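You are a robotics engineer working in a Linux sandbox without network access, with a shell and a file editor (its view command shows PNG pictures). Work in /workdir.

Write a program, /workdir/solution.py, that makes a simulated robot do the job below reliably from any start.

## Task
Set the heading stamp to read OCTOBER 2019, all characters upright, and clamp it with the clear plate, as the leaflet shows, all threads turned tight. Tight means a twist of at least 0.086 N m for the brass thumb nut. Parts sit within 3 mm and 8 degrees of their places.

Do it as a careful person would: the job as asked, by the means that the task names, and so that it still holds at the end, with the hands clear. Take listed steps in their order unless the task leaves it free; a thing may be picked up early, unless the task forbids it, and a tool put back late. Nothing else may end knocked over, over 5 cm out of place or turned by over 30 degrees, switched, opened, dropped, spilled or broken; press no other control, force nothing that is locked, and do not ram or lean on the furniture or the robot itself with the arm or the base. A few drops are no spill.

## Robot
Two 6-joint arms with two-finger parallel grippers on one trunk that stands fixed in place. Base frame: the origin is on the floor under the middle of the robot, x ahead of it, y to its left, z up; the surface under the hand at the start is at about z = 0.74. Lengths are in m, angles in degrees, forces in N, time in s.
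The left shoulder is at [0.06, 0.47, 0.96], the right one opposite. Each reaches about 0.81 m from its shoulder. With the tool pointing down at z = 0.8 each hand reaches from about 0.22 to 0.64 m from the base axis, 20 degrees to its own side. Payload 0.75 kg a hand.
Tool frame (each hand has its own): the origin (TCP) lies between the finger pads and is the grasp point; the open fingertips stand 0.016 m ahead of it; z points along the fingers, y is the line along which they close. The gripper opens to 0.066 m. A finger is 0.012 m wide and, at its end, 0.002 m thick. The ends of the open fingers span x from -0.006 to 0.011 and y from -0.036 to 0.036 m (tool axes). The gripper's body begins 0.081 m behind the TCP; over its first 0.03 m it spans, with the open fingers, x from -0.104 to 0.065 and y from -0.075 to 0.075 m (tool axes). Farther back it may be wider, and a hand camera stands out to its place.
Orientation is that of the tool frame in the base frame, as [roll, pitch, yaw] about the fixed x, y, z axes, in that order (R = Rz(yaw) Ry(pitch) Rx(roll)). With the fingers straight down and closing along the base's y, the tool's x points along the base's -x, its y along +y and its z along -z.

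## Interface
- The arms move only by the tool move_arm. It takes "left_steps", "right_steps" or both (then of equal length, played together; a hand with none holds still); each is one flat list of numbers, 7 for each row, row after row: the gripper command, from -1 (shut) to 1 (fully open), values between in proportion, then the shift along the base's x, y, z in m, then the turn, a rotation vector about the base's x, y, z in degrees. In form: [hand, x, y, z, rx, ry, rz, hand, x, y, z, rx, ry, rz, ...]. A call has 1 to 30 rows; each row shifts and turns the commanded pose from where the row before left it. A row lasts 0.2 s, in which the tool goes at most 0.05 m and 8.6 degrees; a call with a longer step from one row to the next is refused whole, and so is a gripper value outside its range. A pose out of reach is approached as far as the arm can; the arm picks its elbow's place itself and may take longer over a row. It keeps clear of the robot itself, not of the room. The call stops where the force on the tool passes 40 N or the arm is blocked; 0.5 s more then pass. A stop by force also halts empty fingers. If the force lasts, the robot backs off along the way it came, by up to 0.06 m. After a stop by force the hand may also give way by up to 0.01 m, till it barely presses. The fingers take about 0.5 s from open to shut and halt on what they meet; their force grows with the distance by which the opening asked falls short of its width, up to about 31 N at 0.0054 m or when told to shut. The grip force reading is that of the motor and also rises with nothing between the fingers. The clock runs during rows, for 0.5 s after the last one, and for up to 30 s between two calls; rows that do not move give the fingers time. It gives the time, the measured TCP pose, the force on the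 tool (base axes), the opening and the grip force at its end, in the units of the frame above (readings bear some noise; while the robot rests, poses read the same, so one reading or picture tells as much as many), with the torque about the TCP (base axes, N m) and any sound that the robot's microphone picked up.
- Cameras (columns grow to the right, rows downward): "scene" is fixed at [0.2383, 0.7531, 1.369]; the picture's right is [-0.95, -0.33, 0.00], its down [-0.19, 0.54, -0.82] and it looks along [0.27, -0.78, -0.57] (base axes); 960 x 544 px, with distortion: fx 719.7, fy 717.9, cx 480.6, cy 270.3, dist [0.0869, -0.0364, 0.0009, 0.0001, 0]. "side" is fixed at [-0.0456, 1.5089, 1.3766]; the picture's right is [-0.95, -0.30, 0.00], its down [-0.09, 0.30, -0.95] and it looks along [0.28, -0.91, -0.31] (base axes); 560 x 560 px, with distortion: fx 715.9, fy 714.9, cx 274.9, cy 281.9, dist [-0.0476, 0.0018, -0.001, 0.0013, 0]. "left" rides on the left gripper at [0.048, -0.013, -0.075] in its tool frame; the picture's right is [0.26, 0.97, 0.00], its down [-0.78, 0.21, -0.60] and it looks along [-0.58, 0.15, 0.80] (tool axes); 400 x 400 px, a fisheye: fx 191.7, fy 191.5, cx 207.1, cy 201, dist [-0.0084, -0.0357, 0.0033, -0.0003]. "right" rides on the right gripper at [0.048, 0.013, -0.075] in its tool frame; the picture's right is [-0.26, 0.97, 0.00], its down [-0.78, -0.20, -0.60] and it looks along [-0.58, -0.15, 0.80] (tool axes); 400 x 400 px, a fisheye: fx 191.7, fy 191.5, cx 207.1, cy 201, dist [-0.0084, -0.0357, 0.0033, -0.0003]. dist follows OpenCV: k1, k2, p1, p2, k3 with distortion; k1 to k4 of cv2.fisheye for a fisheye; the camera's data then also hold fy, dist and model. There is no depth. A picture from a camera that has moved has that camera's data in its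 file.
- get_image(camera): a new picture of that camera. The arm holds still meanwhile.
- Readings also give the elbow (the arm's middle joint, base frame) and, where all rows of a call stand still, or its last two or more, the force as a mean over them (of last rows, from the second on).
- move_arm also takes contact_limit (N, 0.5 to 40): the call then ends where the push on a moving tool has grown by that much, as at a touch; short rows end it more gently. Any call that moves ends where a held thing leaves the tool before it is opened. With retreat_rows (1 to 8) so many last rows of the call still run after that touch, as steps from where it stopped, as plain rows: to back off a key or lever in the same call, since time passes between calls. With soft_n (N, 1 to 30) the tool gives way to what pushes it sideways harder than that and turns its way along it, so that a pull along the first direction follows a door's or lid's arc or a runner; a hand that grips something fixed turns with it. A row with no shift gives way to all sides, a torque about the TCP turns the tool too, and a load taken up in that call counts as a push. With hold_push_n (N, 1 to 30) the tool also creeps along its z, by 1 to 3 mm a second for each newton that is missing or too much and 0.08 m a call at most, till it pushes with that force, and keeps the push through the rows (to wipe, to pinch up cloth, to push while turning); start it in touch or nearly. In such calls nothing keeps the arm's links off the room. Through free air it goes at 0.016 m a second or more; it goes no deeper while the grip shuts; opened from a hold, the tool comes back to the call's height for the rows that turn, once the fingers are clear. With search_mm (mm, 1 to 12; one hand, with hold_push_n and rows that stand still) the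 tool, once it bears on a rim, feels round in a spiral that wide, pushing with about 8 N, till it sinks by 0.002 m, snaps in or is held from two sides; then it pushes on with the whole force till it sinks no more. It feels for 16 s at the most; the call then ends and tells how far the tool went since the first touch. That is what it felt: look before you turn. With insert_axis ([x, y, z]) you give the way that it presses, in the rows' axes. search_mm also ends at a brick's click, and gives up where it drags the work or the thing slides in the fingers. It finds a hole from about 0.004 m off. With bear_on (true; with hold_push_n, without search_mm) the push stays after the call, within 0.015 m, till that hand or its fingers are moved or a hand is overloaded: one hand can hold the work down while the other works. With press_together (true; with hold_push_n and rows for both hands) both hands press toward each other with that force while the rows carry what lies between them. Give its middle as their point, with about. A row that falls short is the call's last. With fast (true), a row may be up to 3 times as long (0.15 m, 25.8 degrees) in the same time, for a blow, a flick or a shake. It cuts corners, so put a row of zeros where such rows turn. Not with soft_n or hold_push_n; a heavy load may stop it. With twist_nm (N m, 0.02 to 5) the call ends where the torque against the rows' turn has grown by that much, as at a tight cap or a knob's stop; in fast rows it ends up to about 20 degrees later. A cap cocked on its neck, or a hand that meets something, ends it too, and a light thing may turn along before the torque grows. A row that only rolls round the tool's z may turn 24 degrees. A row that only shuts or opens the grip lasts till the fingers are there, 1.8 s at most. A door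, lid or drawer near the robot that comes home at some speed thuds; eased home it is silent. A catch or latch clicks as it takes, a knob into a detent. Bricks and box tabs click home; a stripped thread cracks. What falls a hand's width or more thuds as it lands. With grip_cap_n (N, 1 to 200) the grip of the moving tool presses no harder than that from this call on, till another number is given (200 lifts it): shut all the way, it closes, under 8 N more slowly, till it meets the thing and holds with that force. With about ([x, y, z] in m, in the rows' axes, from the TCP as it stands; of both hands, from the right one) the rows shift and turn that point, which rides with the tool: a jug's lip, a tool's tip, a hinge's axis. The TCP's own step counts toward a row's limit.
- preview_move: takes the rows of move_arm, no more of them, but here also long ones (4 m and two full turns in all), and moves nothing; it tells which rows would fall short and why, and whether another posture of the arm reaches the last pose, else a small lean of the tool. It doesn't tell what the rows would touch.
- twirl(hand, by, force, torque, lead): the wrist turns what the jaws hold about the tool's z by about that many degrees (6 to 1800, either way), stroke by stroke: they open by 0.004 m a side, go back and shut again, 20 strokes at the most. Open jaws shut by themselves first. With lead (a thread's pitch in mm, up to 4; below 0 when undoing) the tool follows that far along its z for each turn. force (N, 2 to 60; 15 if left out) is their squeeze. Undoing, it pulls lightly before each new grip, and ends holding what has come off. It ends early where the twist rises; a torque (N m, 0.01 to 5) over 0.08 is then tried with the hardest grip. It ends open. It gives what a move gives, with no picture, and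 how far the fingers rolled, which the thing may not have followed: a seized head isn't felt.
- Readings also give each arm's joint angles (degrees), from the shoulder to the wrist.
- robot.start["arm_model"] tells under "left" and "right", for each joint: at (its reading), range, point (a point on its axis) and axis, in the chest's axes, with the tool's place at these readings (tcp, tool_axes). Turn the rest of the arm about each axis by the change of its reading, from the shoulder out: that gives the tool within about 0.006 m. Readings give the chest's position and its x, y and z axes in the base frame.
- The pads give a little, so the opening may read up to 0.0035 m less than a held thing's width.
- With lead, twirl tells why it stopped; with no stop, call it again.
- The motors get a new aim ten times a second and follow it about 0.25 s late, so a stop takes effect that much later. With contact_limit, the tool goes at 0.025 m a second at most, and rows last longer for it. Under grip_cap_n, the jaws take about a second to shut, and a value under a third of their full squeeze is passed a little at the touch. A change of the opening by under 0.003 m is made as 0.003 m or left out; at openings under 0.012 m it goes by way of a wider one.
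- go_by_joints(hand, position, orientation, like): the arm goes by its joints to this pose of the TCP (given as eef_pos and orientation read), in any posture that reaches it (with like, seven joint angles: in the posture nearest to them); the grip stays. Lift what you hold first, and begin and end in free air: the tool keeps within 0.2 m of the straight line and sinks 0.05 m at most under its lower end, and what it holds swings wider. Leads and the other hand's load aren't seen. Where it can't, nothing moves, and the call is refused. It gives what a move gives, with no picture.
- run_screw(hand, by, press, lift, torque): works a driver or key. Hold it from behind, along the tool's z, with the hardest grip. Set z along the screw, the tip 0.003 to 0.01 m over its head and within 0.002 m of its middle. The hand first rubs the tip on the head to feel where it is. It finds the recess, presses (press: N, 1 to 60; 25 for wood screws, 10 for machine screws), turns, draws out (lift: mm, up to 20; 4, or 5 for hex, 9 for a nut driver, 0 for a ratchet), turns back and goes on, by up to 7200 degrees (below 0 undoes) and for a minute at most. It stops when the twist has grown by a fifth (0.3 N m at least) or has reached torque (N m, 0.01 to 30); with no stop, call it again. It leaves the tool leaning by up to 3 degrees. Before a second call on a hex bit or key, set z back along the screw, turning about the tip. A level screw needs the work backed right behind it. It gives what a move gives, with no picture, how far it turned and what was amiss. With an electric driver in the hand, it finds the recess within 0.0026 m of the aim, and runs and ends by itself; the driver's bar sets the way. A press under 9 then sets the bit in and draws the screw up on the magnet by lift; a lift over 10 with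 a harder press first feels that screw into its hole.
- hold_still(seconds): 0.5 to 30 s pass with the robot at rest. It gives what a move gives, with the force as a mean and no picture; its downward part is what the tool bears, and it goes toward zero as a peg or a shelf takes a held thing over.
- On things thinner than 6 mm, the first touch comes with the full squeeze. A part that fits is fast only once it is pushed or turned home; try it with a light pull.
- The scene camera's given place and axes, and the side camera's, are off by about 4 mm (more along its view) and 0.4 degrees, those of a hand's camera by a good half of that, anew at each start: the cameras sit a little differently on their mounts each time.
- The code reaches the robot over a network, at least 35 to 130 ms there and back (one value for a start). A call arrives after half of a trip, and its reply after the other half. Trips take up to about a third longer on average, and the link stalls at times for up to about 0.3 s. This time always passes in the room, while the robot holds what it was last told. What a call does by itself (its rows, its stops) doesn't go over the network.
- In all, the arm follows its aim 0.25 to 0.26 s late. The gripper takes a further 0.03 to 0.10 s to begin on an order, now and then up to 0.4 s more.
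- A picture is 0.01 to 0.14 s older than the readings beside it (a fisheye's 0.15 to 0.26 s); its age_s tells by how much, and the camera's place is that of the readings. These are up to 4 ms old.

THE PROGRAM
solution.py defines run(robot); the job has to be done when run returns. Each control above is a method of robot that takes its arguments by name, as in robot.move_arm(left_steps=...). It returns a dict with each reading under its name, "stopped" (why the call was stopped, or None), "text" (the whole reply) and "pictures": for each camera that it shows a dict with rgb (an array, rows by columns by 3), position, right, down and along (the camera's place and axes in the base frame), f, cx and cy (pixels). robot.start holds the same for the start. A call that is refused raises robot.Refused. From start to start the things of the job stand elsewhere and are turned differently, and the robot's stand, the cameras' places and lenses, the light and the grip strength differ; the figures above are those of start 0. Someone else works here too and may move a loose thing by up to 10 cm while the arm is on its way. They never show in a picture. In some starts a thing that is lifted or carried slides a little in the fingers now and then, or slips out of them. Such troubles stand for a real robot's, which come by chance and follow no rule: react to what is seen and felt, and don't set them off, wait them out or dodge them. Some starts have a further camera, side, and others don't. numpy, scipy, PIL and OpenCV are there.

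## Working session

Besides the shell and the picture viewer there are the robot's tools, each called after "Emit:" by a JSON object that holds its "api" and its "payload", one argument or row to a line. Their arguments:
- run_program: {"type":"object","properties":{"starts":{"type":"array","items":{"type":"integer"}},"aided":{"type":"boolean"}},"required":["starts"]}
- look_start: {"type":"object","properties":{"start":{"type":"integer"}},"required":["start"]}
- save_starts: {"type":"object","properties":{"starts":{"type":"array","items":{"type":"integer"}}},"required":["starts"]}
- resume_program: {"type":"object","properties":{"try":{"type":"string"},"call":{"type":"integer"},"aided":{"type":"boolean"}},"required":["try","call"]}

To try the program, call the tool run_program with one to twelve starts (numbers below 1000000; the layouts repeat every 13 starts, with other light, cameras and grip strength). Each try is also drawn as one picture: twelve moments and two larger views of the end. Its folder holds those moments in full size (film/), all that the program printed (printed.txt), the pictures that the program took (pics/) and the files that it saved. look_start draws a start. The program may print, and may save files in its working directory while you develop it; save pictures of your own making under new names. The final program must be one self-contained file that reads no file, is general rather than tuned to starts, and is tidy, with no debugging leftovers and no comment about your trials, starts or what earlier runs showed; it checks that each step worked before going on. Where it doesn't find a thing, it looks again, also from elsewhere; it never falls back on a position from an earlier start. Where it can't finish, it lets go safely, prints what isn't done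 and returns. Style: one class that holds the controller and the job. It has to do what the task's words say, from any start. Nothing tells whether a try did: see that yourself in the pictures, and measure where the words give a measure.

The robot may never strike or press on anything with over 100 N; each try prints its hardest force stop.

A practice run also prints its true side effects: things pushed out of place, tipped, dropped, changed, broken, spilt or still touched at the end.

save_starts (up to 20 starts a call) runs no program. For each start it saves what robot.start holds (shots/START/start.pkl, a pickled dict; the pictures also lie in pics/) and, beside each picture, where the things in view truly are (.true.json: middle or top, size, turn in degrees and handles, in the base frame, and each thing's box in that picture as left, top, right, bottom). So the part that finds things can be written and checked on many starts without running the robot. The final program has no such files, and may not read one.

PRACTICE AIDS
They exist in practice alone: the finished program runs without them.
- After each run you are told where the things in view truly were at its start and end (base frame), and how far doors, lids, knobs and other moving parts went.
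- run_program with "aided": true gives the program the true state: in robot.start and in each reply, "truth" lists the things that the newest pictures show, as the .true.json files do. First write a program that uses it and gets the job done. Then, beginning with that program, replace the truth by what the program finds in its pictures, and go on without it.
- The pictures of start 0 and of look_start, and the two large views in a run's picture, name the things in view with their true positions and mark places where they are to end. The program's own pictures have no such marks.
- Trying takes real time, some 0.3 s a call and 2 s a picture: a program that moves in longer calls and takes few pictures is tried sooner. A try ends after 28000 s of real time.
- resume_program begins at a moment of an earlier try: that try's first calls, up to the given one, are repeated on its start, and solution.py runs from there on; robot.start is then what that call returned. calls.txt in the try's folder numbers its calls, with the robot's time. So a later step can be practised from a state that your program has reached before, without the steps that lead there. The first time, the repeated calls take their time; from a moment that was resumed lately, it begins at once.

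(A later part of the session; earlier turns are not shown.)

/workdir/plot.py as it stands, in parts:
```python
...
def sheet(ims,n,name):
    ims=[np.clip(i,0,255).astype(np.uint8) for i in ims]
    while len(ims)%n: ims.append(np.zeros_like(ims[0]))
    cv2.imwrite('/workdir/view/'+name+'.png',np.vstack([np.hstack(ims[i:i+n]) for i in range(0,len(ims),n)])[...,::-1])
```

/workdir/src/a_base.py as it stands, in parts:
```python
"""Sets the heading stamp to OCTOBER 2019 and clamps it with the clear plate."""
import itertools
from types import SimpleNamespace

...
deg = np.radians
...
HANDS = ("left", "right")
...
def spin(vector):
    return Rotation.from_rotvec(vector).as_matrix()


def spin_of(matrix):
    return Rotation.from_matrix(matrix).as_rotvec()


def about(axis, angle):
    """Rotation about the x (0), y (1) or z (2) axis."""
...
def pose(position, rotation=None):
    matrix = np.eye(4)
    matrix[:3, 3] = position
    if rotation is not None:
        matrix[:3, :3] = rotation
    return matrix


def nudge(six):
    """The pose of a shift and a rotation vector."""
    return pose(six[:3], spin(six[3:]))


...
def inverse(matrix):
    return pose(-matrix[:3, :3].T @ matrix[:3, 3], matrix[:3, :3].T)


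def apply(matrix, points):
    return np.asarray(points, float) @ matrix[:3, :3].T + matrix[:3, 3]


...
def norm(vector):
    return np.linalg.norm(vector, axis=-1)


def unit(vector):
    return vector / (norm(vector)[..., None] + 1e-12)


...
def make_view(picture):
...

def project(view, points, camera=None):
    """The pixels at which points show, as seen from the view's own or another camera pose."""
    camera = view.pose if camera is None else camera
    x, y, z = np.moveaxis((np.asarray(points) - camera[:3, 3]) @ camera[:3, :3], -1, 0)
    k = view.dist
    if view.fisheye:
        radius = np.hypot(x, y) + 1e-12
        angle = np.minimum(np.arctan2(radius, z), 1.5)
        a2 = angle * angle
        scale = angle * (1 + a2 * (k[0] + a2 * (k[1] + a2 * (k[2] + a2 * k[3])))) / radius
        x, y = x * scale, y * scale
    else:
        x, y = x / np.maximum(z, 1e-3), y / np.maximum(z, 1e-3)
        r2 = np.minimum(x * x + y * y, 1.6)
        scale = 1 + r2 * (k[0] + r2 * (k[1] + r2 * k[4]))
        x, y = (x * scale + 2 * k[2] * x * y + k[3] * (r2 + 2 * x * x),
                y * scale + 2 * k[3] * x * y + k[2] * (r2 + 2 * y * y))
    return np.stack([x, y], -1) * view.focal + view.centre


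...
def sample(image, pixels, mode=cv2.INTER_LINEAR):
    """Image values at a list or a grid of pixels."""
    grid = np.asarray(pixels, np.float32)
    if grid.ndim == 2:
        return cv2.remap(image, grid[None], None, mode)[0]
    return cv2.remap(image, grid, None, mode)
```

View /workdir/view/p.png

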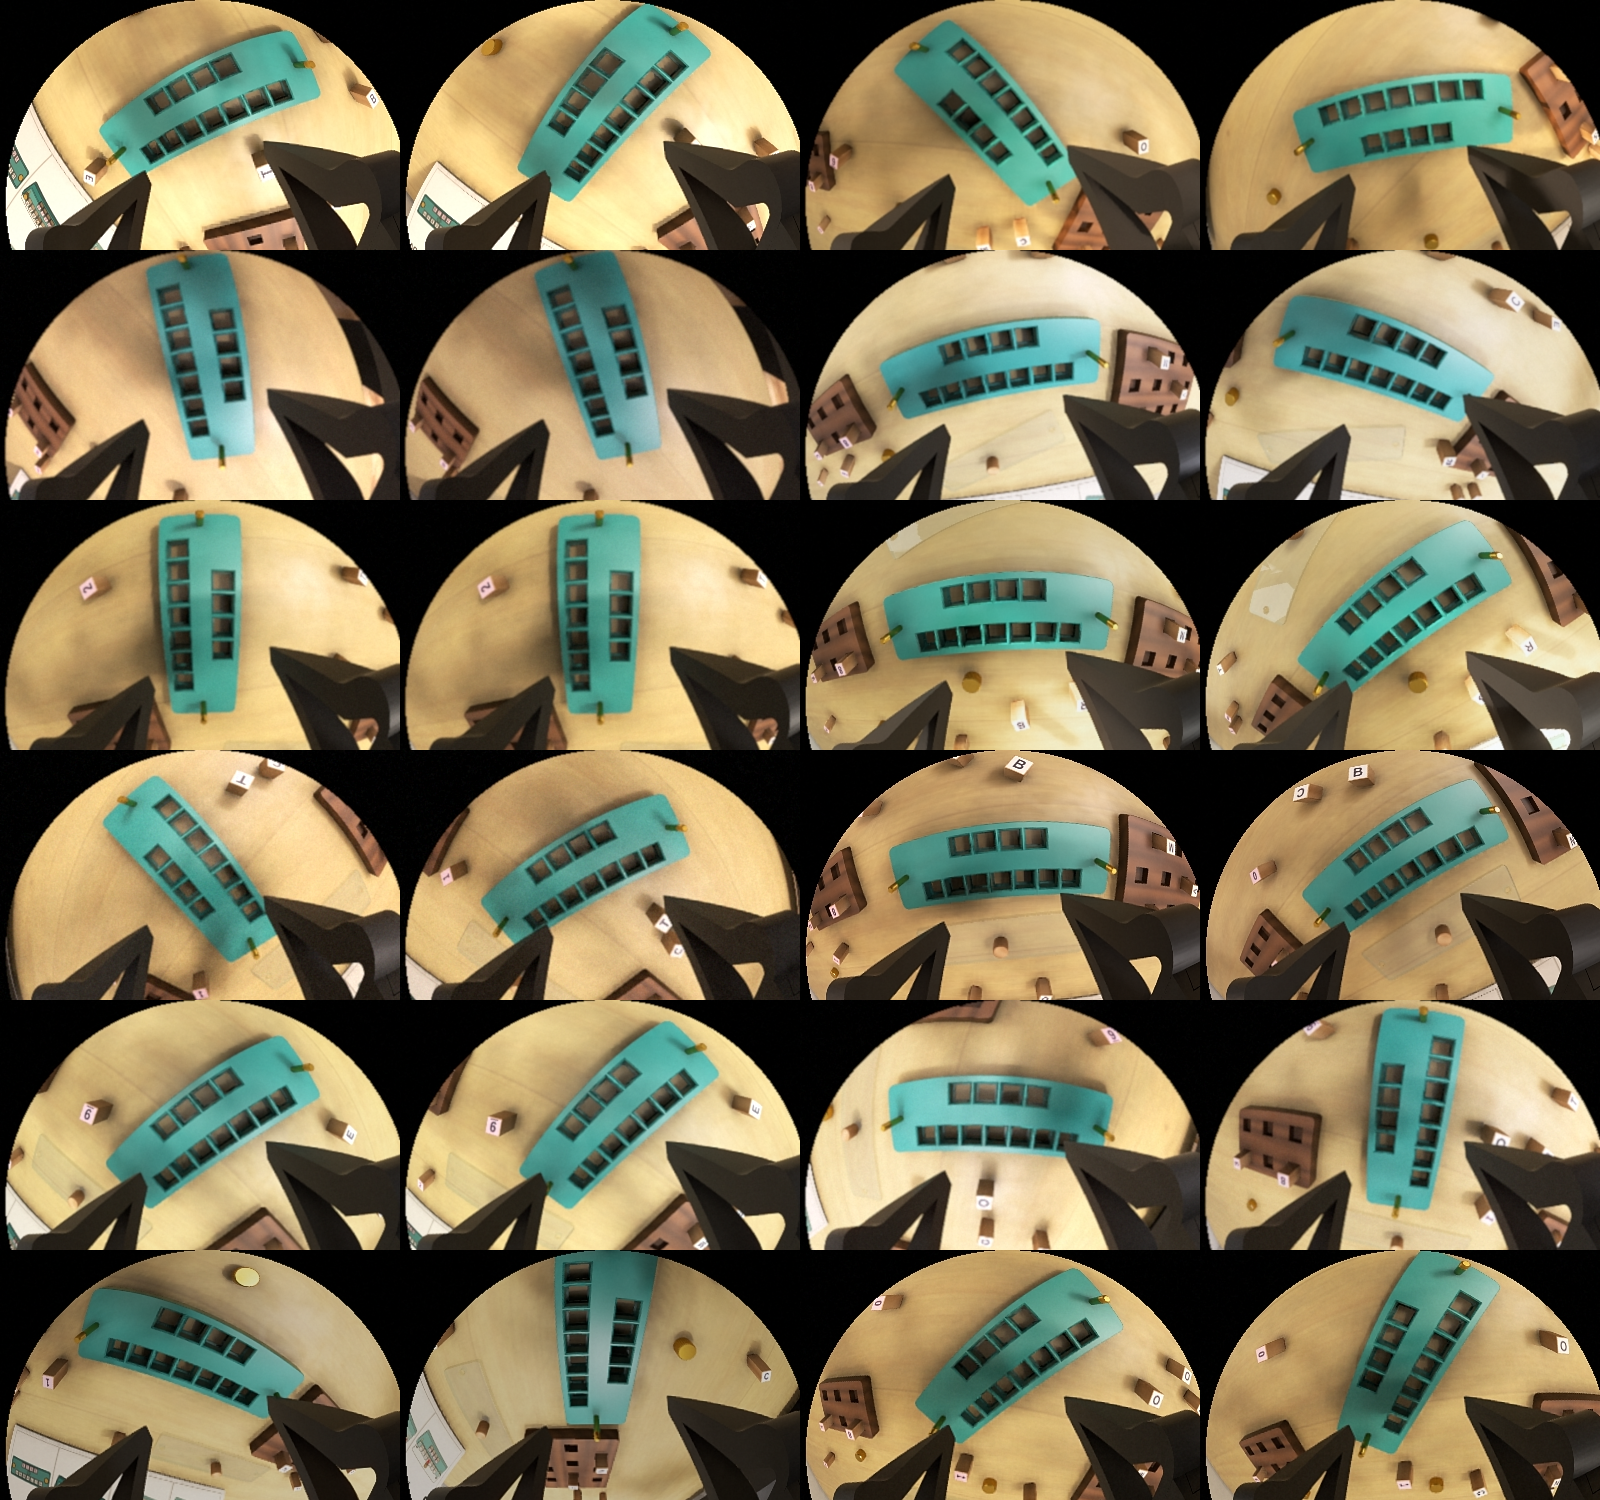

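```bash
cd /workdir; cat > src/b_sight.py <<'E'


# ---------------------------------------------------------------- colours

def flat_grid(half_x, half_y, step):
    """Points of a plane, laid out as a picture with x to the right and y up."""
    xs, ys = (np.arange(-round(half / step), round(half / step) + 1) * step for half in (half_x, half_y))
    x, y = np.meshgrid(xs, -ys)
    return np.stack([x, y, 0 * x], -1)


def tints(rgb):
    """Redness and blueness against green, which light and shade leave much alone."""
    logs = np.log(np.maximum(rgb, 0) + 6)
    return np.stack([logs[..., 0] - logs[..., 1], logs[..., 2] - logs[..., 1]], -1)


def is_teal(rgb):
    return (rgb[..., 1] - rgb[..., 0]) / (rgb[..., 1] + rgb[..., 0] + 12) > 0.08


def blur(image, sigma):
    return cv2.GaussianBlur(np.asarray(image, np.float32), (0, 0), sigma)


def peaks(score, least, apart):
    """Rows and columns of local maxima, the best first."""
    top = (score == ndimage.maximum_filter(score, apart)) & (score > least)
    return sorted(zip(*np.nonzero(top)), key=lambda cell: -score[cell])


# ---------------------------------------------------------------- labels

def oval(x, y, wide, high, start=0, end=360):
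    return [(x + wide * np.cos(a), y + high * np.sin(a)) for a in deg(np.linspace(start, end, 17))]


GLYPHS = {  # middle lines of the strokes, in mm
    "O": [oval(0, 0.3, 3.4, 4)],
    "C": [oval(0.2, 0.3, 3.1, 4, 35, 325)],
    "T": [[(-2.9, 4.2), (2.9, 4.2)], [(0, 4.2), (0, -3.5)]],
    "B": [oval(0.4, 2.4, 1.9, 1.8, 90, -90) + [(-2.4, 0.5)],
          oval(0.6, -1.6, 2.1, 2, 90, -90) + [(-2.4, -3.5), (-2.4, 4.2), (0.5, 4.2)]],
    "E": [[(2.5, 4.2), (-2.2, 4.2), (-2.2, -3.6), (2.5, -3.6)], [(-2.2, 0.4), (2.1, 0.4)]],
    "R": [[(-2.4, -3.4), (-2.4, 4.2)] + oval(0.4, 2.1, 2.2, 2.1, 90, -90) + [(-2.4, 0)], [(0.8, 0), (2.4, -3.4)]],
    "N": [[(-2.6, -3.4), (-2.2, 4.3), (2.3, -3.7), (2.7, 4)]],
    "V": [[(-2.8, 4.1), (0, -4), (2.8, 4.1)]],
    "M": [[(-2.8, -3.4), (-2.4, 4.4), (0, -3.2), (2.4, 4.4), (2.8, -3.4)]],
    "2": [oval(0, 2.3, 2, 1.9, 165, -35) + [(-2, -2.9), (-2.2, -3.6), (2, -3.7)]],
    "0": [oval(0, 0.3, 1.9, 4)],
    "1": [[(-1, 3.3), (0.2, 4.2), (0.2, -3.7)], [(-1.2, -3.6), (1.4, -3.6)]],
    "9": [oval(0, 2, 2.1, 2.3), oval(0, 0.4, 2.2, 4, 30, -135), [(-3.3, -6.1), (3.3, -6.1)]],
    "8": [oval(0, 2.4, 2, 1.9), oval(0, -1.6, 2.2, 2.1)],
    "3": [oval(-0.1, 2.5, 2, 1.9, 160, -100), oval(-0.1, -1.5, 2.2, 2.1, 100, -160)],
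}
LABEL_GRID = flat_grid(0.009, 0.009, 0.0005)
LABEL_RIM = np.abs(LABEL_GRID).max(-1)


@functools.lru_cache(None)
def label_picture(glyph, softness):
    """Paper and ink of a label on LABEL_GRID, blurred by so many tenths of a mm."""
    fine = flat_grid(0.012, 0.012, 0.0001)
    ink = np.zeros(fine.shape[:2], np.uint8)
    strokes = [np.int32(np.array(stroke) * [80, -80] + 960) for stroke in GLYPHS[glyph]]
    cv2.polylines(ink, strokes, False, 1, 15, shift=3)
    paper = np.abs(fine).max(-1) < 0.00745
    return tuple(blur(layer, softness)[30:211:5, 30:211:5] for layer in (paper, ink))


def likeness(a, b):
    return float(unit(a - a.mean()) @ unit(b - b.mean()))


def softness_at(view, point):
    return int(np.clip(0.9e4 * norm(point) / view.focal[0], 4, 16))


def fit_label(view, glyph, label):
    """Refines a label's pose in the camera's axes; a change of size counts as one of distance."""
    paper, ink = label_picture(glyph, softness_at(view, label[:3, 3]))
    basis = np.stack([np.ones(paper.size), paper.ravel(), ink.ravel()], 1)
    inner, label = LABEL_RIM.ravel() < 0.0066, label.copy()
    x, y = LABEL_GRID[..., 0].ravel(), LABEL_GRID[..., 1].ravel()
    for _ in range(8):
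        rgb = sample(view.rgb, project(view, apply(label, LABEL_GRID)), cv2.INTER_CUBIC).reshape(-1, 3)
        seen = np.where(inner, 1.0, 0.6)
        gains = np.linalg.lstsq(basis * seen[:, None], rgb[:, 2] * seen, rcond=None)[0]
        model = basis @ gains
        down, right = (slope.ravel() / 0.0005 for slope in np.gradient(model.reshape(paper.shape)))
        slopes = np.stack([right, -down, -down * x - right * y, right * x - down * y], 1)
        step = np.linalg.lstsq(np.c_[slopes, basis] * seen[:, None], (model - rgb[:, 2]) * seen, rcond=None)[0]
        step = np.clip(step[:4], -np.array([0.001, 0.001, 0.1, 0.05]), [0.001, 0.001, 0.1, 0.05])
        label = label @ pose([step[0], step[1], 0], about(2, step[2]))
        label[:3, 3] /= 1 + step[3]
        if norm(step[:2]) < 2e-5 and norm(step[2:]) < 0.003:
            break
    blank = (ink.ravel() < 0.1) & inner
    return SimpleNamespace(
        glyph=glyph, pose=label, tint=tints(np.median(rgb[blank], 0)),
        score=likeness(rgb[inner].sum(1), -ink.ravel()[inner]), whole=likeness(rgb[:, 2], model))


def read_label(view, guess, glyphs=tuple(GLYPHS)):
    """Readings of the label near a pose in the camera's axes, the likeliest first."""
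    softness = softness_at(view, guess[:3, 3])
    paper, ink = label_picture("O", softness)
    plain = paper - blur(ink, 5)
    grid, found = flat_grid(0.014, 0.014, 0.0005), []
    for angle in deg(np.arange(0, 90, 7.5)):
        turned = guess @ pose([0, 0, 0], about(2, angle))
        blue = sample(view.rgb, project(view, apply(turned, grid)))[..., 2]
        _, best, _, (column, row) = cv2.minMaxLoc(cv2.matchTemplate(blue, plain, cv2.TM_CCOEFF_NORMED))
        found.append((best, turned @ pose(grid[row + 18, column + 18])))
    square = max(found, key=lambda item: item[0])[1]
    grid, found = flat_grid(0.008, 0.008, 0.0005), []
    for quarter in range(4):
        turned = square @ pose([0, 0, 0], about(2, quarter * np.pi / 2))
        grey = -sample(view.rgb, project(view, apply(turned, grid))).sum(-1)
        for glyph in glyphs:
            match = cv2.matchTemplate(grey, label_picture(glyph, softness)[1][6:-6, 6:-6], cv2.TM_CCOEFF_NORMED)
            _, best, _, (column, row) = cv2.minMaxLoc(match)
            found.append((best, glyph, turned @ pose(grid[row + 12, column + 12])))
    found.sort(key=lambda item: -item[0])
    readings = [fit_label(view, glyph, start) for best, glyph, start in found[:5] if best > max(0.5, found[0][0] - 0.2)]
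    return sorted(readings, key=lambda reading: -reading.score)


# ---------------------------------------------------------------- outlines

def rectangle(x, y, half_x, half_y, z, margin, step=0.003):
    """Points along the sides of a rectangle, each with its outward direction."""
    marks = []
    for axis, (along, across) in enumerate(((half_x, half_y), (half_y, half_x))):
        for t, side in itertools.product(np.linspace(margin - along, along - margin, int(2 * along / step)), (-1, 1)):
            point, out = np.roll([t, side * across], axis), np.roll([0, side], axis)
            marks.append([x + point[0], y + point[1], z, *out, 0, -out[1], out[0], 0])
    return np.array(marks, float)


def find_edges(view, place, marks, reach, strength):
    """Looks across each mark (point, outward, along) for the edge that strength(inside, outside) rates best."""
    points = apply(place, marks[:, :3])
    at = project(view, points)
    out, along = (project(view, points + 1e-4 * marks[:, k:k + 3] @ place[:3, :3].T) - at for k in (3, 6))
    along = unit(along)
    across = along[:, ::-1] * [1, -1]
    across *= np.where((across * out).sum(1) < 0, -1, 1)[:, None]
    offsets = np.arange(-reach - 2, reach + 2.01, 0.25)
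    line = at[:, None] + across[:, None] * offsets[:, None]
    profile = sum(sample(view.rgb, line + k * along[:, None], cv2.INTER_CUBIC) for k in (-1, 0, 1)) / 3
    rating = strength(profile[:, 2:-14], profile[:, 14:-2], profile[:, 10:-6] - profile[:, 6:-10])
    rows, best = np.arange(len(at)), np.clip(rating.argmax(1), 1, rating.shape[1] - 2)
    before, top, after = (rating[rows, best + k] for k in (-1, 0, 1))
    good = (top >= np.maximum(before, after)) & (np.minimum(before, after) > 0) & (top > 1)
    good &= sample(view.clear, line[:, ::8], cv2.INTER_NEAREST).all(1)
    offset = offsets[best + 8] + np.clip(0.125 * (before - after) / (before - 2 * top + after - 1e-6), -0.2, 0.2)
    return at + across * offset[:, None], across, good


def fit_outline(view, place, marks_of, strength, spread, reaches=(4, 2.5, 1.5)):
    """Refines a thing's pose in the camera's axes on its edges.

    spread tells how far each of its three shifts and three turns may be off at first.
    """
    six, spread = np.zeros(6), np.asarray(spread, float)
    for reach in reaches:
        marks = marks_of(place @ nudge(six))
        edges, across, good = find_edges(view, place @ nudge(six), marks, reach, strength)

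        def misses(change):
            return ((project(view, apply(place @ nudge(change), marks[:, :3])) - edges) * across).sum(1)

        for scale in (reach / 2, reach / 4, reach / 5, reach / 5):
            miss = misses(six)
            slopes = np.stack([(misses(six + 1e-5 * axis) - miss) / 1e-5 for axis in np.eye(6)], 1)
            weights = good / (1 + (miss / scale) ** 2)
            firmness = slopes.T @ (slopes * weights[:, None]) + np.diag(spread ** -2)
            six = six - np.linalg.solve(firmness, slopes.T @ (weights * miss) + six / spread ** 2)
    hits = good & (np.abs(misses(six)) < 0.7)
    shown = sample(view.clear, edges, cv2.INTER_NEAREST) > 0
    return SimpleNamespace(pose=place @ nudge(six), hits=int(hits.sum()), score=hits.sum() / (shown.sum() + 3),
                           firmness=firmness, points=marks[hits, :3], edges=edges[hits], across=across[hits])


FRAME_HEIGHT, PITCH, ROW = 0.016, 0.0205, 0.018
POCKETS = [((k - 3) * PITCH, ROW) for k in range(7)] + [((k - 1.5) * PITCH, -ROW) for k in range(4)]
FRAME_RIM = rectangle(0, 0, 0.098, 0.0329, FRAME_HEIGHT, 0.009, 0.004)
MOUTHS = [rectangle(x, y, 0.009, 0.009, FRAME_HEIGHT, 0.003, 0.004) * [1, 1, 1, -1, -1, 1, 1, 1, 1] for x, y in POCKETS]


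def teal_edge(inside, outside, change):
    return norm(change) / 8 * is_teal(inside) * ((change[..., 1] < 0) | (change[..., 0] > change[..., 1] + 5))


def fit_frame(view, place, filled=(), spread=(0.01, 0.01, 0.01, 0.05, 0.05, 0.1), reaches=(4, 2.5, 1.5)):
    marks = np.vstack([FRAME_RIM] + [mouth for k, mouth in enumerate(MOUTHS) if k not in filled])
    return fit_outline(view, place, lambda _: marks, teal_edge, spread, reaches)
E
python - <<'E'
import re
p='/workdir/src/a_base.py'; s=open(p).read()
s=s.replace("import itertools\n","import functools\nimport itertools\n")
s=s.replace('''def project(view, points, camera=None):
    """The pixels at which points show, as seen from the view's own or another camera pose."""
    camera = view.pose if camera is None else camera
    x, y, z = np.moveaxis((np.asarray(points) - camera[:3, 3]) @ camera[:3, :3], -1, 0)
''','''def project(view, points):
    """The pixels at which points, given in the camera's axes, show."""
    x, y, z = np.moveaxis(np.asarray(points), -1, 0)
''')
open(p,'w').write(s)
E
cat > load.py <<'E'
import pickle,glob,sys,numpy as np
for f in sorted(glob.glob('/workdir/src/[a-l]_*.py')): exec(compile(open(f).read(),f,'exec'))
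RUNS=sorted(glob.glob('/workdir/runs/00[67]_start*'))
NAME=dict(zip('o c t b e r n v m two zero one nine eight three'.split(),'OCTBERNVM201983'))
def load(r):
    shots,things,sh=pickle.load(open(r+'/log.pkl','rb'))
    for s in shots: s['view']=make_view(s['pic'])
    return shots,things,sh
E
python - <<'E'
from load import *
from plot import *
ims=[]
for h in HANDS:
    L=[s['view'].rgb.max(-1) for r in RUNS[:8] for s in load(r)[0] if s['cam']==h]
    m=np.percentile(L,90,axis=0); ims.append(cv2.resize(np.dstack([m]*3),None,fx=2,fy=2))
    v=[s for s in load(RUNS[0])[0] if s['cam']==h][0]; print(h,np.round(inverse(v['read'])@v['view'].pose,4))
for r in RUNS: 
    v=load(r)[0][1]['view']; print(v.focal,v.centre,v.dist,v.rgb.shape)
sheet(ims,2,'p')
E
```

```text
left [[ 2.570e-01 -7.763e-01 -5.756e-01  4.700e-02]
 [ 9.664e-01  2.065e-01  1.529e-01 -1.340e-02]
 [ 2.000e-04 -5.955e-01  8.033e-01 -7.390e-02]
 [ 0.000e+00  0.000e+00  0.000e+00  1.000e+00]]
right [[-2.542e-01 -7.765e-01 -5.766e-01  4.780e-02]
 [ 9.672e-01 -2.043e-01 -1.513e-01  1.280e-02]
 [-3.000e-04 -5.961e-01  8.029e-01 -7.410e-02]
 [ 0.000e+00  0.000e+00  0.000e+00  1.000e+00]]
[191.7 191.5] [207.1 201. ] [-0.0084 -0.0357  0.0033 -0.0003  0.    ] (400, 400, 3)
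[191.7 191.5] [207.1 201. ] [-0.0084 -0.0357  0.0033 -0.0003  0.    ] (400, 400, 3)
[191.7 191.5] [207.1 201. ] [-0.0084 -0.0357  0.0033 -0.0003  0.    ] (400, 400, 3)
[191.7 191.5] [207.1 201. ] [-0.0084 -0.0357  0.0033 -0.0003  0.    ] (400, 400, 3)
[191.7 191.5] [207.1 201. ] [-0.0084 -0.0357  0.0033 -0.0003  0.    ] (400, 400, 3)
[191.7 191.5] [207.1 201. ] [-0.0084 -0.0357  0.0033 -0.0003  0.    ] (400, 400, 3)
[191.7 191.5] [207.1 201. ] [-0.0084 -0.0357  0.0033 -0.0003  0.    ] (400, 400, 3)
[191.7 191.5] [207.1 201. ] [-0.0084 -0.0357  0.0033 -0.0003  0.    ] (400, 400, 3)
[191.7 191.5] [207.1 201. ] [-0.0084 -0.0357  0.0033 -0.0003  0.    ] (400, 400, 3)
[191.7 191.5] [207.1 201. ] [-0.0084 -0.0357  0.0033 -0.0003  0.    ] (400, 400, 3)
[191.7 191.5] [207.1 201. ] [-0.0084 -0.0357  0.0033 -0.0003  0.    ] (400, 400, 3)
[191.7 191.5] [207.1 201. ] [-0.0084 -0.0357  0.0033 -0.0003  0.    ] (400, 400, 3)
[191.7 191.5] [207.1 201. ] [-0.0084 -0.0357  0.0033 -0.0003  0.    ] (400, 400, 3)
```

View /workdir/view/p.png

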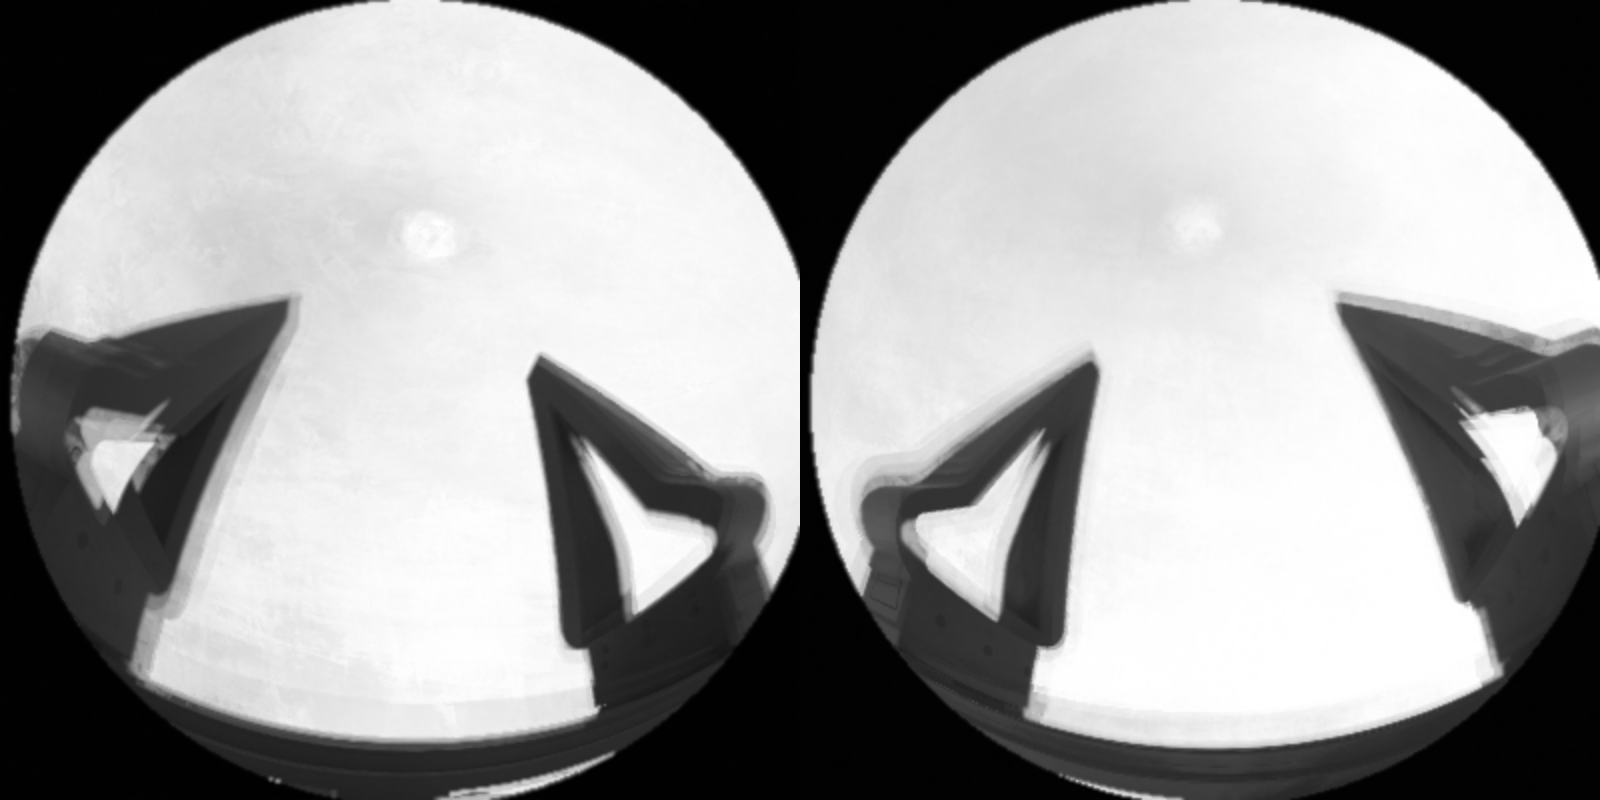

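```bash
cd /workdir; python - <<'E'
from load import *
np.set_printoptions(precision=2,suppress=True,linewidth=170)
for r in RUNS[:6]:
  shots=load(r)[0]
  for h in HANDS:
    M=[inverse(s['read'])@s['view'].pose for s in shots if s['cam']==h]
    M0=M[0]; d=np.array([np.r_[m[:3,3]*1e3,np.degrees(spin_of(m[:3,:3]@M0[:3,:3].T))] for m in M])
    print(r[-2:],h[0],np.median(d,0),d.std(0),np.degrees(spin_of(M0[:3,:3])))
st=pickle.load(open('shots/0/start.pkl','rb'))
print(st.keys())
for h in HANDS:
    T=pose(st[h+'_eef_pos'],Rotation.from_euler('xyz',st[h+'_orientation'],degrees=True).as_matrix())
    print((inverse(T)@make_view(st['pictures'][h]).pose)[:3,3]*1e3)
print({k:(v if k!='left' else v) for k,v in st['arm_model'].items() if k=='left'})
E
```

```text
t1 l [ 47.04 -13.2  -73.93  -0.    -0.01  -0.01] [0.29 0.43 0.22 0.03 0.05 0.03] [-31.09 -23.91  72.39]
t1 r [ 47.77  12.77 -74.51   0.02  -0.01   0.04] [0.26 0.19 0.24 0.03 0.05 0.03] [-25.69 -33.29 100.71]
t4 l [ 48.56 -13.02 -74.06  -0.02   0.08  -0.02] [0.45 0.46 0.33 0.07 0.07 0.06] [-31.13 -24.19  72.4 ]
t4 r [ 47.8   12.51 -74.78  -0.09   0.1   -0.04] [0.21 0.25 0.18 0.07 0.1  0.04] [-25.58 -33.58 100.78]
13 l [ 48.43 -12.66 -74.16   0.04  -0.04   0.06] [0.34 0.42 0.21 0.04 0.06 0.04] [-31.2  -23.88  72.47]
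13 r [ 47.96  12.64 -74.86   0.02   0.02   0.04] [0.27 0.2  0.19 0.05 0.05 0.04] [-25.76 -33.38 100.84]
15 l [ 47.12 -12.05 -74.02  -0.05  -0.01  -0.01] [0.45 0.39 0.31 0.04 0.03 0.03] [-31.1  -24.01  72.36]
15 r [ 47.59  12.69 -74.8    0.01   0.05   0.01] [0.23 0.22 0.2  0.05 0.05 0.03] [-25.71 -33.36 100.71]
16 l [ 48.15 -12.01 -74.04   0.     0.04   0.08] [0.45 0.64 0.21 0.06 0.04 0.06] [-31.2  -24.03  72.32]
16 r [ 47.8   12.8  -74.82  -0.04   0.05   0.02] [0.24 0.2  0.25 0.04 0.06 0.04] [-25.68 -33.47 100.72]
18 l [ 48.48 -12.47 -74.18  -0.     0.08  -0.02] [0.4  0.41 0.24 0.03 0.05 0.05] [-31.17 -24.06  72.43]
18 r [ 47.75  12.54 -74.73   0.    -0.01   0.03] [0.26 0.24 0.31 0.04 0.07 0.05] [-25.66 -33.33 100.81]
dict_keys(['stopped', 'text', 'time_s', 'left_eef_pos', 'left_orientation', 'left_wrist_force', 'left_wrist_torque', 'left_gripper_width', 'left_grip_force', 'left_joint angles', 'left_elbow', 'right_eef_pos', 'right_orientation', 'right_wrist_force', 'right_wrist_torque', 'right_gripper_width', 'right_grip_force', 'right_joint angles', 'right_elbow', 'chest position', 'chest axes', 'pictures', 'arm_model'])
[ 47.37 -13.21 -74.08]
[ 47.44  12.85 -74.97]
{'left': {'at': [52.07, 16.9, 0.0, 71.58, -0.05, 92.48, 51.75], 'range': [[-175.0, 175.0], [-104.0, 70.0], [0.0, 0.0], [2.0, 178.0], [-175.0, 175.0], [-105.0, 126.0], [-175.0, 175.0]], 'point': [[0.06, 0.47, -0.048], [0.06, 0.47, 0.0], [0.06, 0.47, 0.0], [0.1486, 0.3563, 0.2697], [0.2715, 0.1986, 0.275], [0.333, 0.1197, 0.2777], [0.332, 0.1212, 0.173]], 'axis': [[0.0, 0.0, -1.0], [0.7887, 0.6147, 0.0], [0.0, 0.0, 0.0], [0.7887, 0.6147, 0.0], [-0.6145, 0.7885, -0.0265], [0.7887, 0.6147, 0.0009], [0.0096, -0.0138, 0.9999]], 'slides': [False, False, False, False, False, False, False], 'tcp': [0.3312, 0.1225, 0.078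], 'tool_axes': [[-1.0, 0.0047, 0.0089], [0.0048, 0.9999, 0.0138], [-0.0088, 0.0138, -0.9999]]}}
```

```bash
cd /workdir; python - <<'E'
from load import *
np.set_printoptions(precision=2,suppress=True,linewidth=170)
shots=load(RUNS[3])[0]
for s in shots:
    if s['cam']=='scene': continue
    m=inverse(s['read'])@s['view'].pose
    print(s['cam'][0],s['tag'][:8].ljust(8),m[:3,3]*1e3,(s['view'].pose[:3,3]-apply(s['read'],[.0478,-.0127 if s['cam']=='left' else .0127,-.0748]))*1e3,np.degrees(s['q']).round(0))
E
```

```text
l survey   [ 46.92 -13.06 -74.05] [ 0.88 -0.36 -0.76] [-30.  -4.  34.   0.  60. -30.]
l survey   [ 46.3  -12.13 -74.26] [ 1.6   0.02 -0.55] [-20.  23.  -3.  -1.  70.   0.]
l survey   [ 46.65 -12.42 -74.18] [ 1.25 -0.03 -0.46] [-14.  50. -50.  -0.  83.  -0.]
l survey   [ 47.74 -11.77 -73.24] [ 1.    0.48 -1.44] [-32.  59. -63.   0.  75.   0.]
l survey   [ 47.13 -12.37 -74.34] [ 0.71 -0.19 -0.47] [-41.  49. -50.  -1.  92.  -0.]
l survey   [ 46.97 -12.83 -73.51] [ 0.86 -0.12 -1.26] [-56.  21.  -3.   2.  71. -56.]
l letter e [ 47.81 -11.77 -74.  ] [ 0.92  0.11 -0.81] [-54.  37. -13.  -0.  66.  30.]
l letter c [ 46.94 -11.96 -74.49] [ 1.14  0.01 -0.31] [-53.  49. -35.  -0.  75. -13.]
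l letter m [ 47.84 -11.9  -74.1 ] [ 0.73 -0.34 -0.69] [-40.  43. -22.  -0.  70.  78.]
l letter n [ 46.88 -12.43 -73.96] [ 1.05  0.2  -0.7 ] [-33.  56. -48.   4.  75. -30.]
l letter r [ 47.5  -11.96 -73.95] [ 0.86  0.22 -0.76] [-36.  54. -45.  -3.  64.   4.]
l letter b [ 47.22 -11.98 -73.84] [ 1.13  0.05 -0.7 ] [-25.  58. -50.  -5.  63.  13.]
l letter o [ 47.11 -12.62 -74.12] [ 0.84  0.19 -0.46] [-27.  57. -49.  10.  69. -36.]
l letter v [ 47.7  -11.94 -73.94] [ 0.77 -0.04 -0.86] [-31.  44. -26.   0.  72.  54.]
r survey   [ 47.81  12.66 -74.55] [-0.01 -0.04 -0.25] [  6. -11.  41.  -0.  60.   7.]
r survey   [ 47.06  12.78 -75.13] [0.73 0.13 0.33] [ 4. 18.  4.  1. 68. -0.]
r survey   [ 47.12  12.65 -74.8 ] [ 0.69 -0.02  0.04] [  3.  53. -56.  -0.  89.   0.]
r survey   [ 47.45  12.89 -74.56] [ 0.29  0.33 -0.16] [ 23.  53. -55.   0.  80.  -0.]
r survey   [ 47.71  13.13 -74.75] [-0.15  0.41 -0.05] [ 31.  31. -17.  -0.  76.  -1.]
r survey   [ 47.73  12.46 -74.86] [ 0.07 -0.24  0.06] [45.  5. 21. -1. 64. 45.]
r survey   [ 47.57  13.15 -75.  ] [0.23 0.45 0.2 ] [ 60.  36. -24.  -0.  79.  60.]
r survey   [ 47.34  12.69 -75.26] [0.29 0.27 0.51] [ 46.  54. -59.   1.  87.  -0.]
r survey   [ 47.71  12.84 -74.48] [ 0.09  0.25 -0.25] [ 37.  55. -53.   1.  61.  -1.]
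r clear cl [ 47.47  12.92 -74.83] [0.08 0.34 0.18] [ 38.  61. -53.  -0.  54.   0.]
r clear cl [ 47.69  12.64 -74.46] [ 0.24  0.12 -0.25] [ 38.  61. -55.   0.  55.  -0.]
r stamp fr [ 47.39  12.83 -74.55] [ 0.43  0.19 -0.15] [ 49.  60. -57.  -8.  77.  43.]
r stamp fr [ 47.55  12.88 -74.56] [ 0.08  0.33 -0.18] [ 46.  58. -52.   1.  73.   2.]
r stamp fr [ 47.45  12.78 -74.78] [0.11 0.34 0.06] [ 46.  58. -51.   4.  72. -15.]
r stamp fr [ 47.66  12.78 -74.82] [0.12 0.1  0.05] [ 49.  61. -58. -10.  78.  41.]
r letter t [ 47.23  12.58 -74.8 ] [0.26 0.53 0.01] [ 56.  49. -35.   0.  76. -20.]
r letter o [ 47.37  12.52 -74.61] [ 0.16  0.44 -0.19] [ 55.  37. -11.   0.  65. -38.]
r figure t [ 47.59  12.35 -74.87] [0.   0.41 0.07] [ 63.  35.  -8.  -0.  63. -85.]
r brass th [ 47.74  12.73 -74.81] [ 0.06 -0.02  0.01] [30. 16. 23.  0. 50. 70.]
r brass th [ 47.66  12.49 -74.81] [0.24 0.07 0.01] [ 35.  19.  19.   2.  53. -38.]
r figure p [ 47.5   12.53 -74.76] [ 0.21  0.27 -0.05] [ 32.  37. -11.  -0.  66. -50.]
r figure p [ 47.79  12.52 -74.7 ] [ 0.03 -0.18 -0.09] [ 29.  38. -15.  -2.  67.  22.]
r figure e [ 47.37  12.59 -74.67] [ 0.2   0.39 -0.13] [ 34.  44. -25.  -0.  71. -43.]
r brass th [ 47.75  12.24 -75.04] [ 0.46 -0.03  0.24] [ 30.  58. -53.   3.  82. -52.]
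r brass th [ 47.63  12.77 -74.63] [ 0.19 -0.01 -0.16] [ 30.  59. -56.  -5.  85.  54.]
r figure z [ 47.64  12.78 -74.74] [ 0.13  0.13 -0.04] [ 23.  57. -51.  -1.  76.   6.]
r figure n [ 48.    12.62 -75.1 ] [-0.18  0.11  0.3 ] [ 21.  46. -28.  -0.  73.  73.]
r figure t [ 47.88  13.16 -74.82] [0.01 0.47 0.02] [ 22.  37. -12.   1.  65.  32.]
r figure o [ 47.12  12.61 -75.03] [0.62 0.28 0.23] [ 12.  43. -24.  -0.  70. -20.]
```

```bash
cd /workdir; cat > t5.py <<'E'
from load import *
from plot import *
MOUNT={'left':pose([.0478,-.0127,-.0748],spin(deg([-31.15,-24.0,72.38]))),'right':pose([.0478,.0127,-.0748],spin(deg([-25.68,-33.42,100.76])))}
ims=[]
for r in (RUNS[0],RUNS[5]):
  shots=load(r)[0]
  for h in HANDS:
    L=np.array([s['view'].rgb for s in shots if s['cam']==h]); v=[s for s in shots if s['cam']==h][0]['view']
    m=np.percentile(L,70,axis=0).astype(np.float32); m=255*(m/255)**.6
    for sd in(-1,1):
        c=project(v,apply(inverse(MOUNT[h]),[.0025,sd*.034,.008]))
        x0,y0=int(c[0])-30,int(c[1])-25
        im=cv2.resize(m[y0:y0+60,x0:x0+60],None,fx=6,fy=6,interpolation=cv2.INTER_CUBIC).astype(np.uint8).copy()
        for x in(-.0035,.0075):
          for y in (.033,.035):
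            p=(project(v,apply(inverse(MOUNT[h]),[x,sd*y,.016]))-[x0,y0]+.5)*6; cv2.circle(im,tuple(np.int32(p)),2,(255,0,0),-1)
        ims.append(im)
sheet(ims,4,'p')
E
python t5.py
```

```text
(no output)
```

View /workdir/view/p.png

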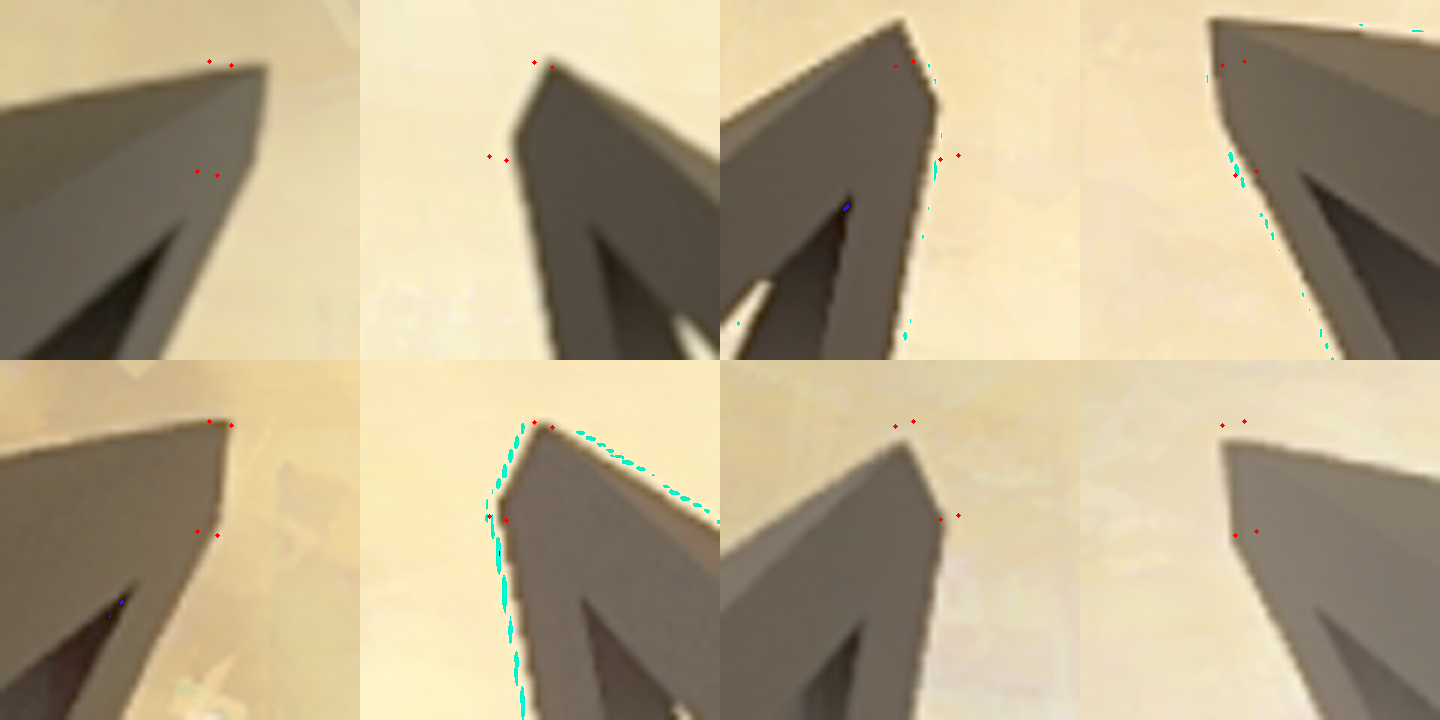

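```bash
cd /workdir; cat > t6.py <<'E'
from load import *
from plot import *
np.set_printoptions(precision=2,suppress=True,linewidth=170)
MOUNT={'left':pose([.0478,-.0127,-.0748],spin(deg([-31.15,-24.0,72.38]))),'right':pose([.0478,.0127,-.0748],spin(deg([-25.68,-33.42,100.76])))}
def marks(g):
    out=[]
    for s in(-1,1):
        A=np.array([.0025+g[0],s*(.033+g[5]),.016]);B=np.array([.0025-g[0],s*.033,.016])
        for P,d,o,ts in((A,[g[1],s*g[2],-1],[1,s*.5,0],np.arange(.003,.035,.002)),(B,[-g[3],s*g[4],-1],[0,-s,0],np.arange(.004,.045,.003)),(A,unit(B-A),[0,-s,1],np.arange(.002,.0085,.001))):
            out+=[np.r_[P+t*np.array(d),o,d] for t in ts]
    return np.array(out)
def dark(i,o,c): return c.sum(-1)/30*(i.max(-1)<.7*o.max(-1))
V=[]
for r in RUNS:
  shots=load(r)[0]
  for h in HANDS:
    L=np.array([s['view'].rgb for s in shots if s['cam']==h]); v=[s for s in shots if s['cam']==h][0]['view']
    v.rgb=np.percentile(L,70,axis=0).astype(np.float32); v.clear=np.ones((400,400),np.uint8); V.append([h,v,inverse(MOUNT[h])])
g=np.array([.0048,.3,.4,.2,.05,0.])
for it in range(4):
    obs=[]
    for e in V:
        f=fit_outline(e[1],e[2],lambda _:marks(g),dark,[.004]*3+[.005]*3,(9,5,3,2) if it==0 else (3,2)); e[2]=f.pose
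        obs.append(find_edges(e[1],e[2],marks(g),2,dark))
    def fun(x):
        m=marks(x[:6])[:,:3];o=[]
        for k,(e,(ed,ac,ok)) in enumerate(zip(V,obs)):
            T=e[2]@nudge(x[6+6*k:12+6*k]); o.append(((project(e[1],apply(T,m))-ed)*ac).sum(1)[ok]); o.append(.2*spin_of((MOUNT[e[0]]@T)[:3,:3])/.004)
        return np.concatenate(o)
    r=optimize.least_squares(fun,np.r_[g,np.zeros(6*len(V))],x_scale='jac',loss='soft_l1',f_scale=.3,max_nfev=6); g=r.x[:6]
    for k,e in enumerate(V): e[2]=e[2]@nudge(r.x[6+6*k:12+6*k])
    print(g*[1e3,1,1,1,1,1e3],np.median(abs(r.fun)))
D=np.array([np.r_[(inverse(e[2])[:3,3]-MOUNT[e[0]][:3,3])*1e3,np.degrees(spin_of((MOUNT[e[0]]@e[2])[:3,:3]))] for e in V])
print(D[::2].mean(0),D[1::2].mean(0),D.std(0))
pickle.dump({(RUNS[k//2],e[0]):inverse(e[2]) for k,e in enumerate(V)},open('mounts.pkl','wb'))
ims=[]
for e in V[:4]:
    im=np.clip(cv2.resize(e[1].rgb[120:300],None,fx=2,fy=2),0,255).astype(np.uint8)
    for p in project(e[1],apply(e[2],marks(g)[:,:3])): cv2.circle(im,tuple(np.int32((p-[0,120]+.5)*2)),1,(255,0,0),-1)
    ims.append(im)
sheet(ims,2,'p')
E
time python t6.py
```

```text
[5.13 0.25 0.23 0.25 0.05 0.09] 0.1371804648748629
[5.03 0.22 0.37 0.28 0.06 0.1 ] 0.09910657892778454
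[5.07 0.19 0.45 0.35 0.09 0.13] 0.0927140109313856
[5.07 0.21 0.41 0.33 0.08 0.12] 0.08863332572819721
[-0.96  0.19 -0.56  0.11 -0.09  0.18] [-2.7  -0.36 -0.51  0.24  0.05 -0.03] [2.02 1.33 2.17 0.11 0.14 0.17]
real	0m9.830s
user	0m11.515s
sys	0m0.268s
```

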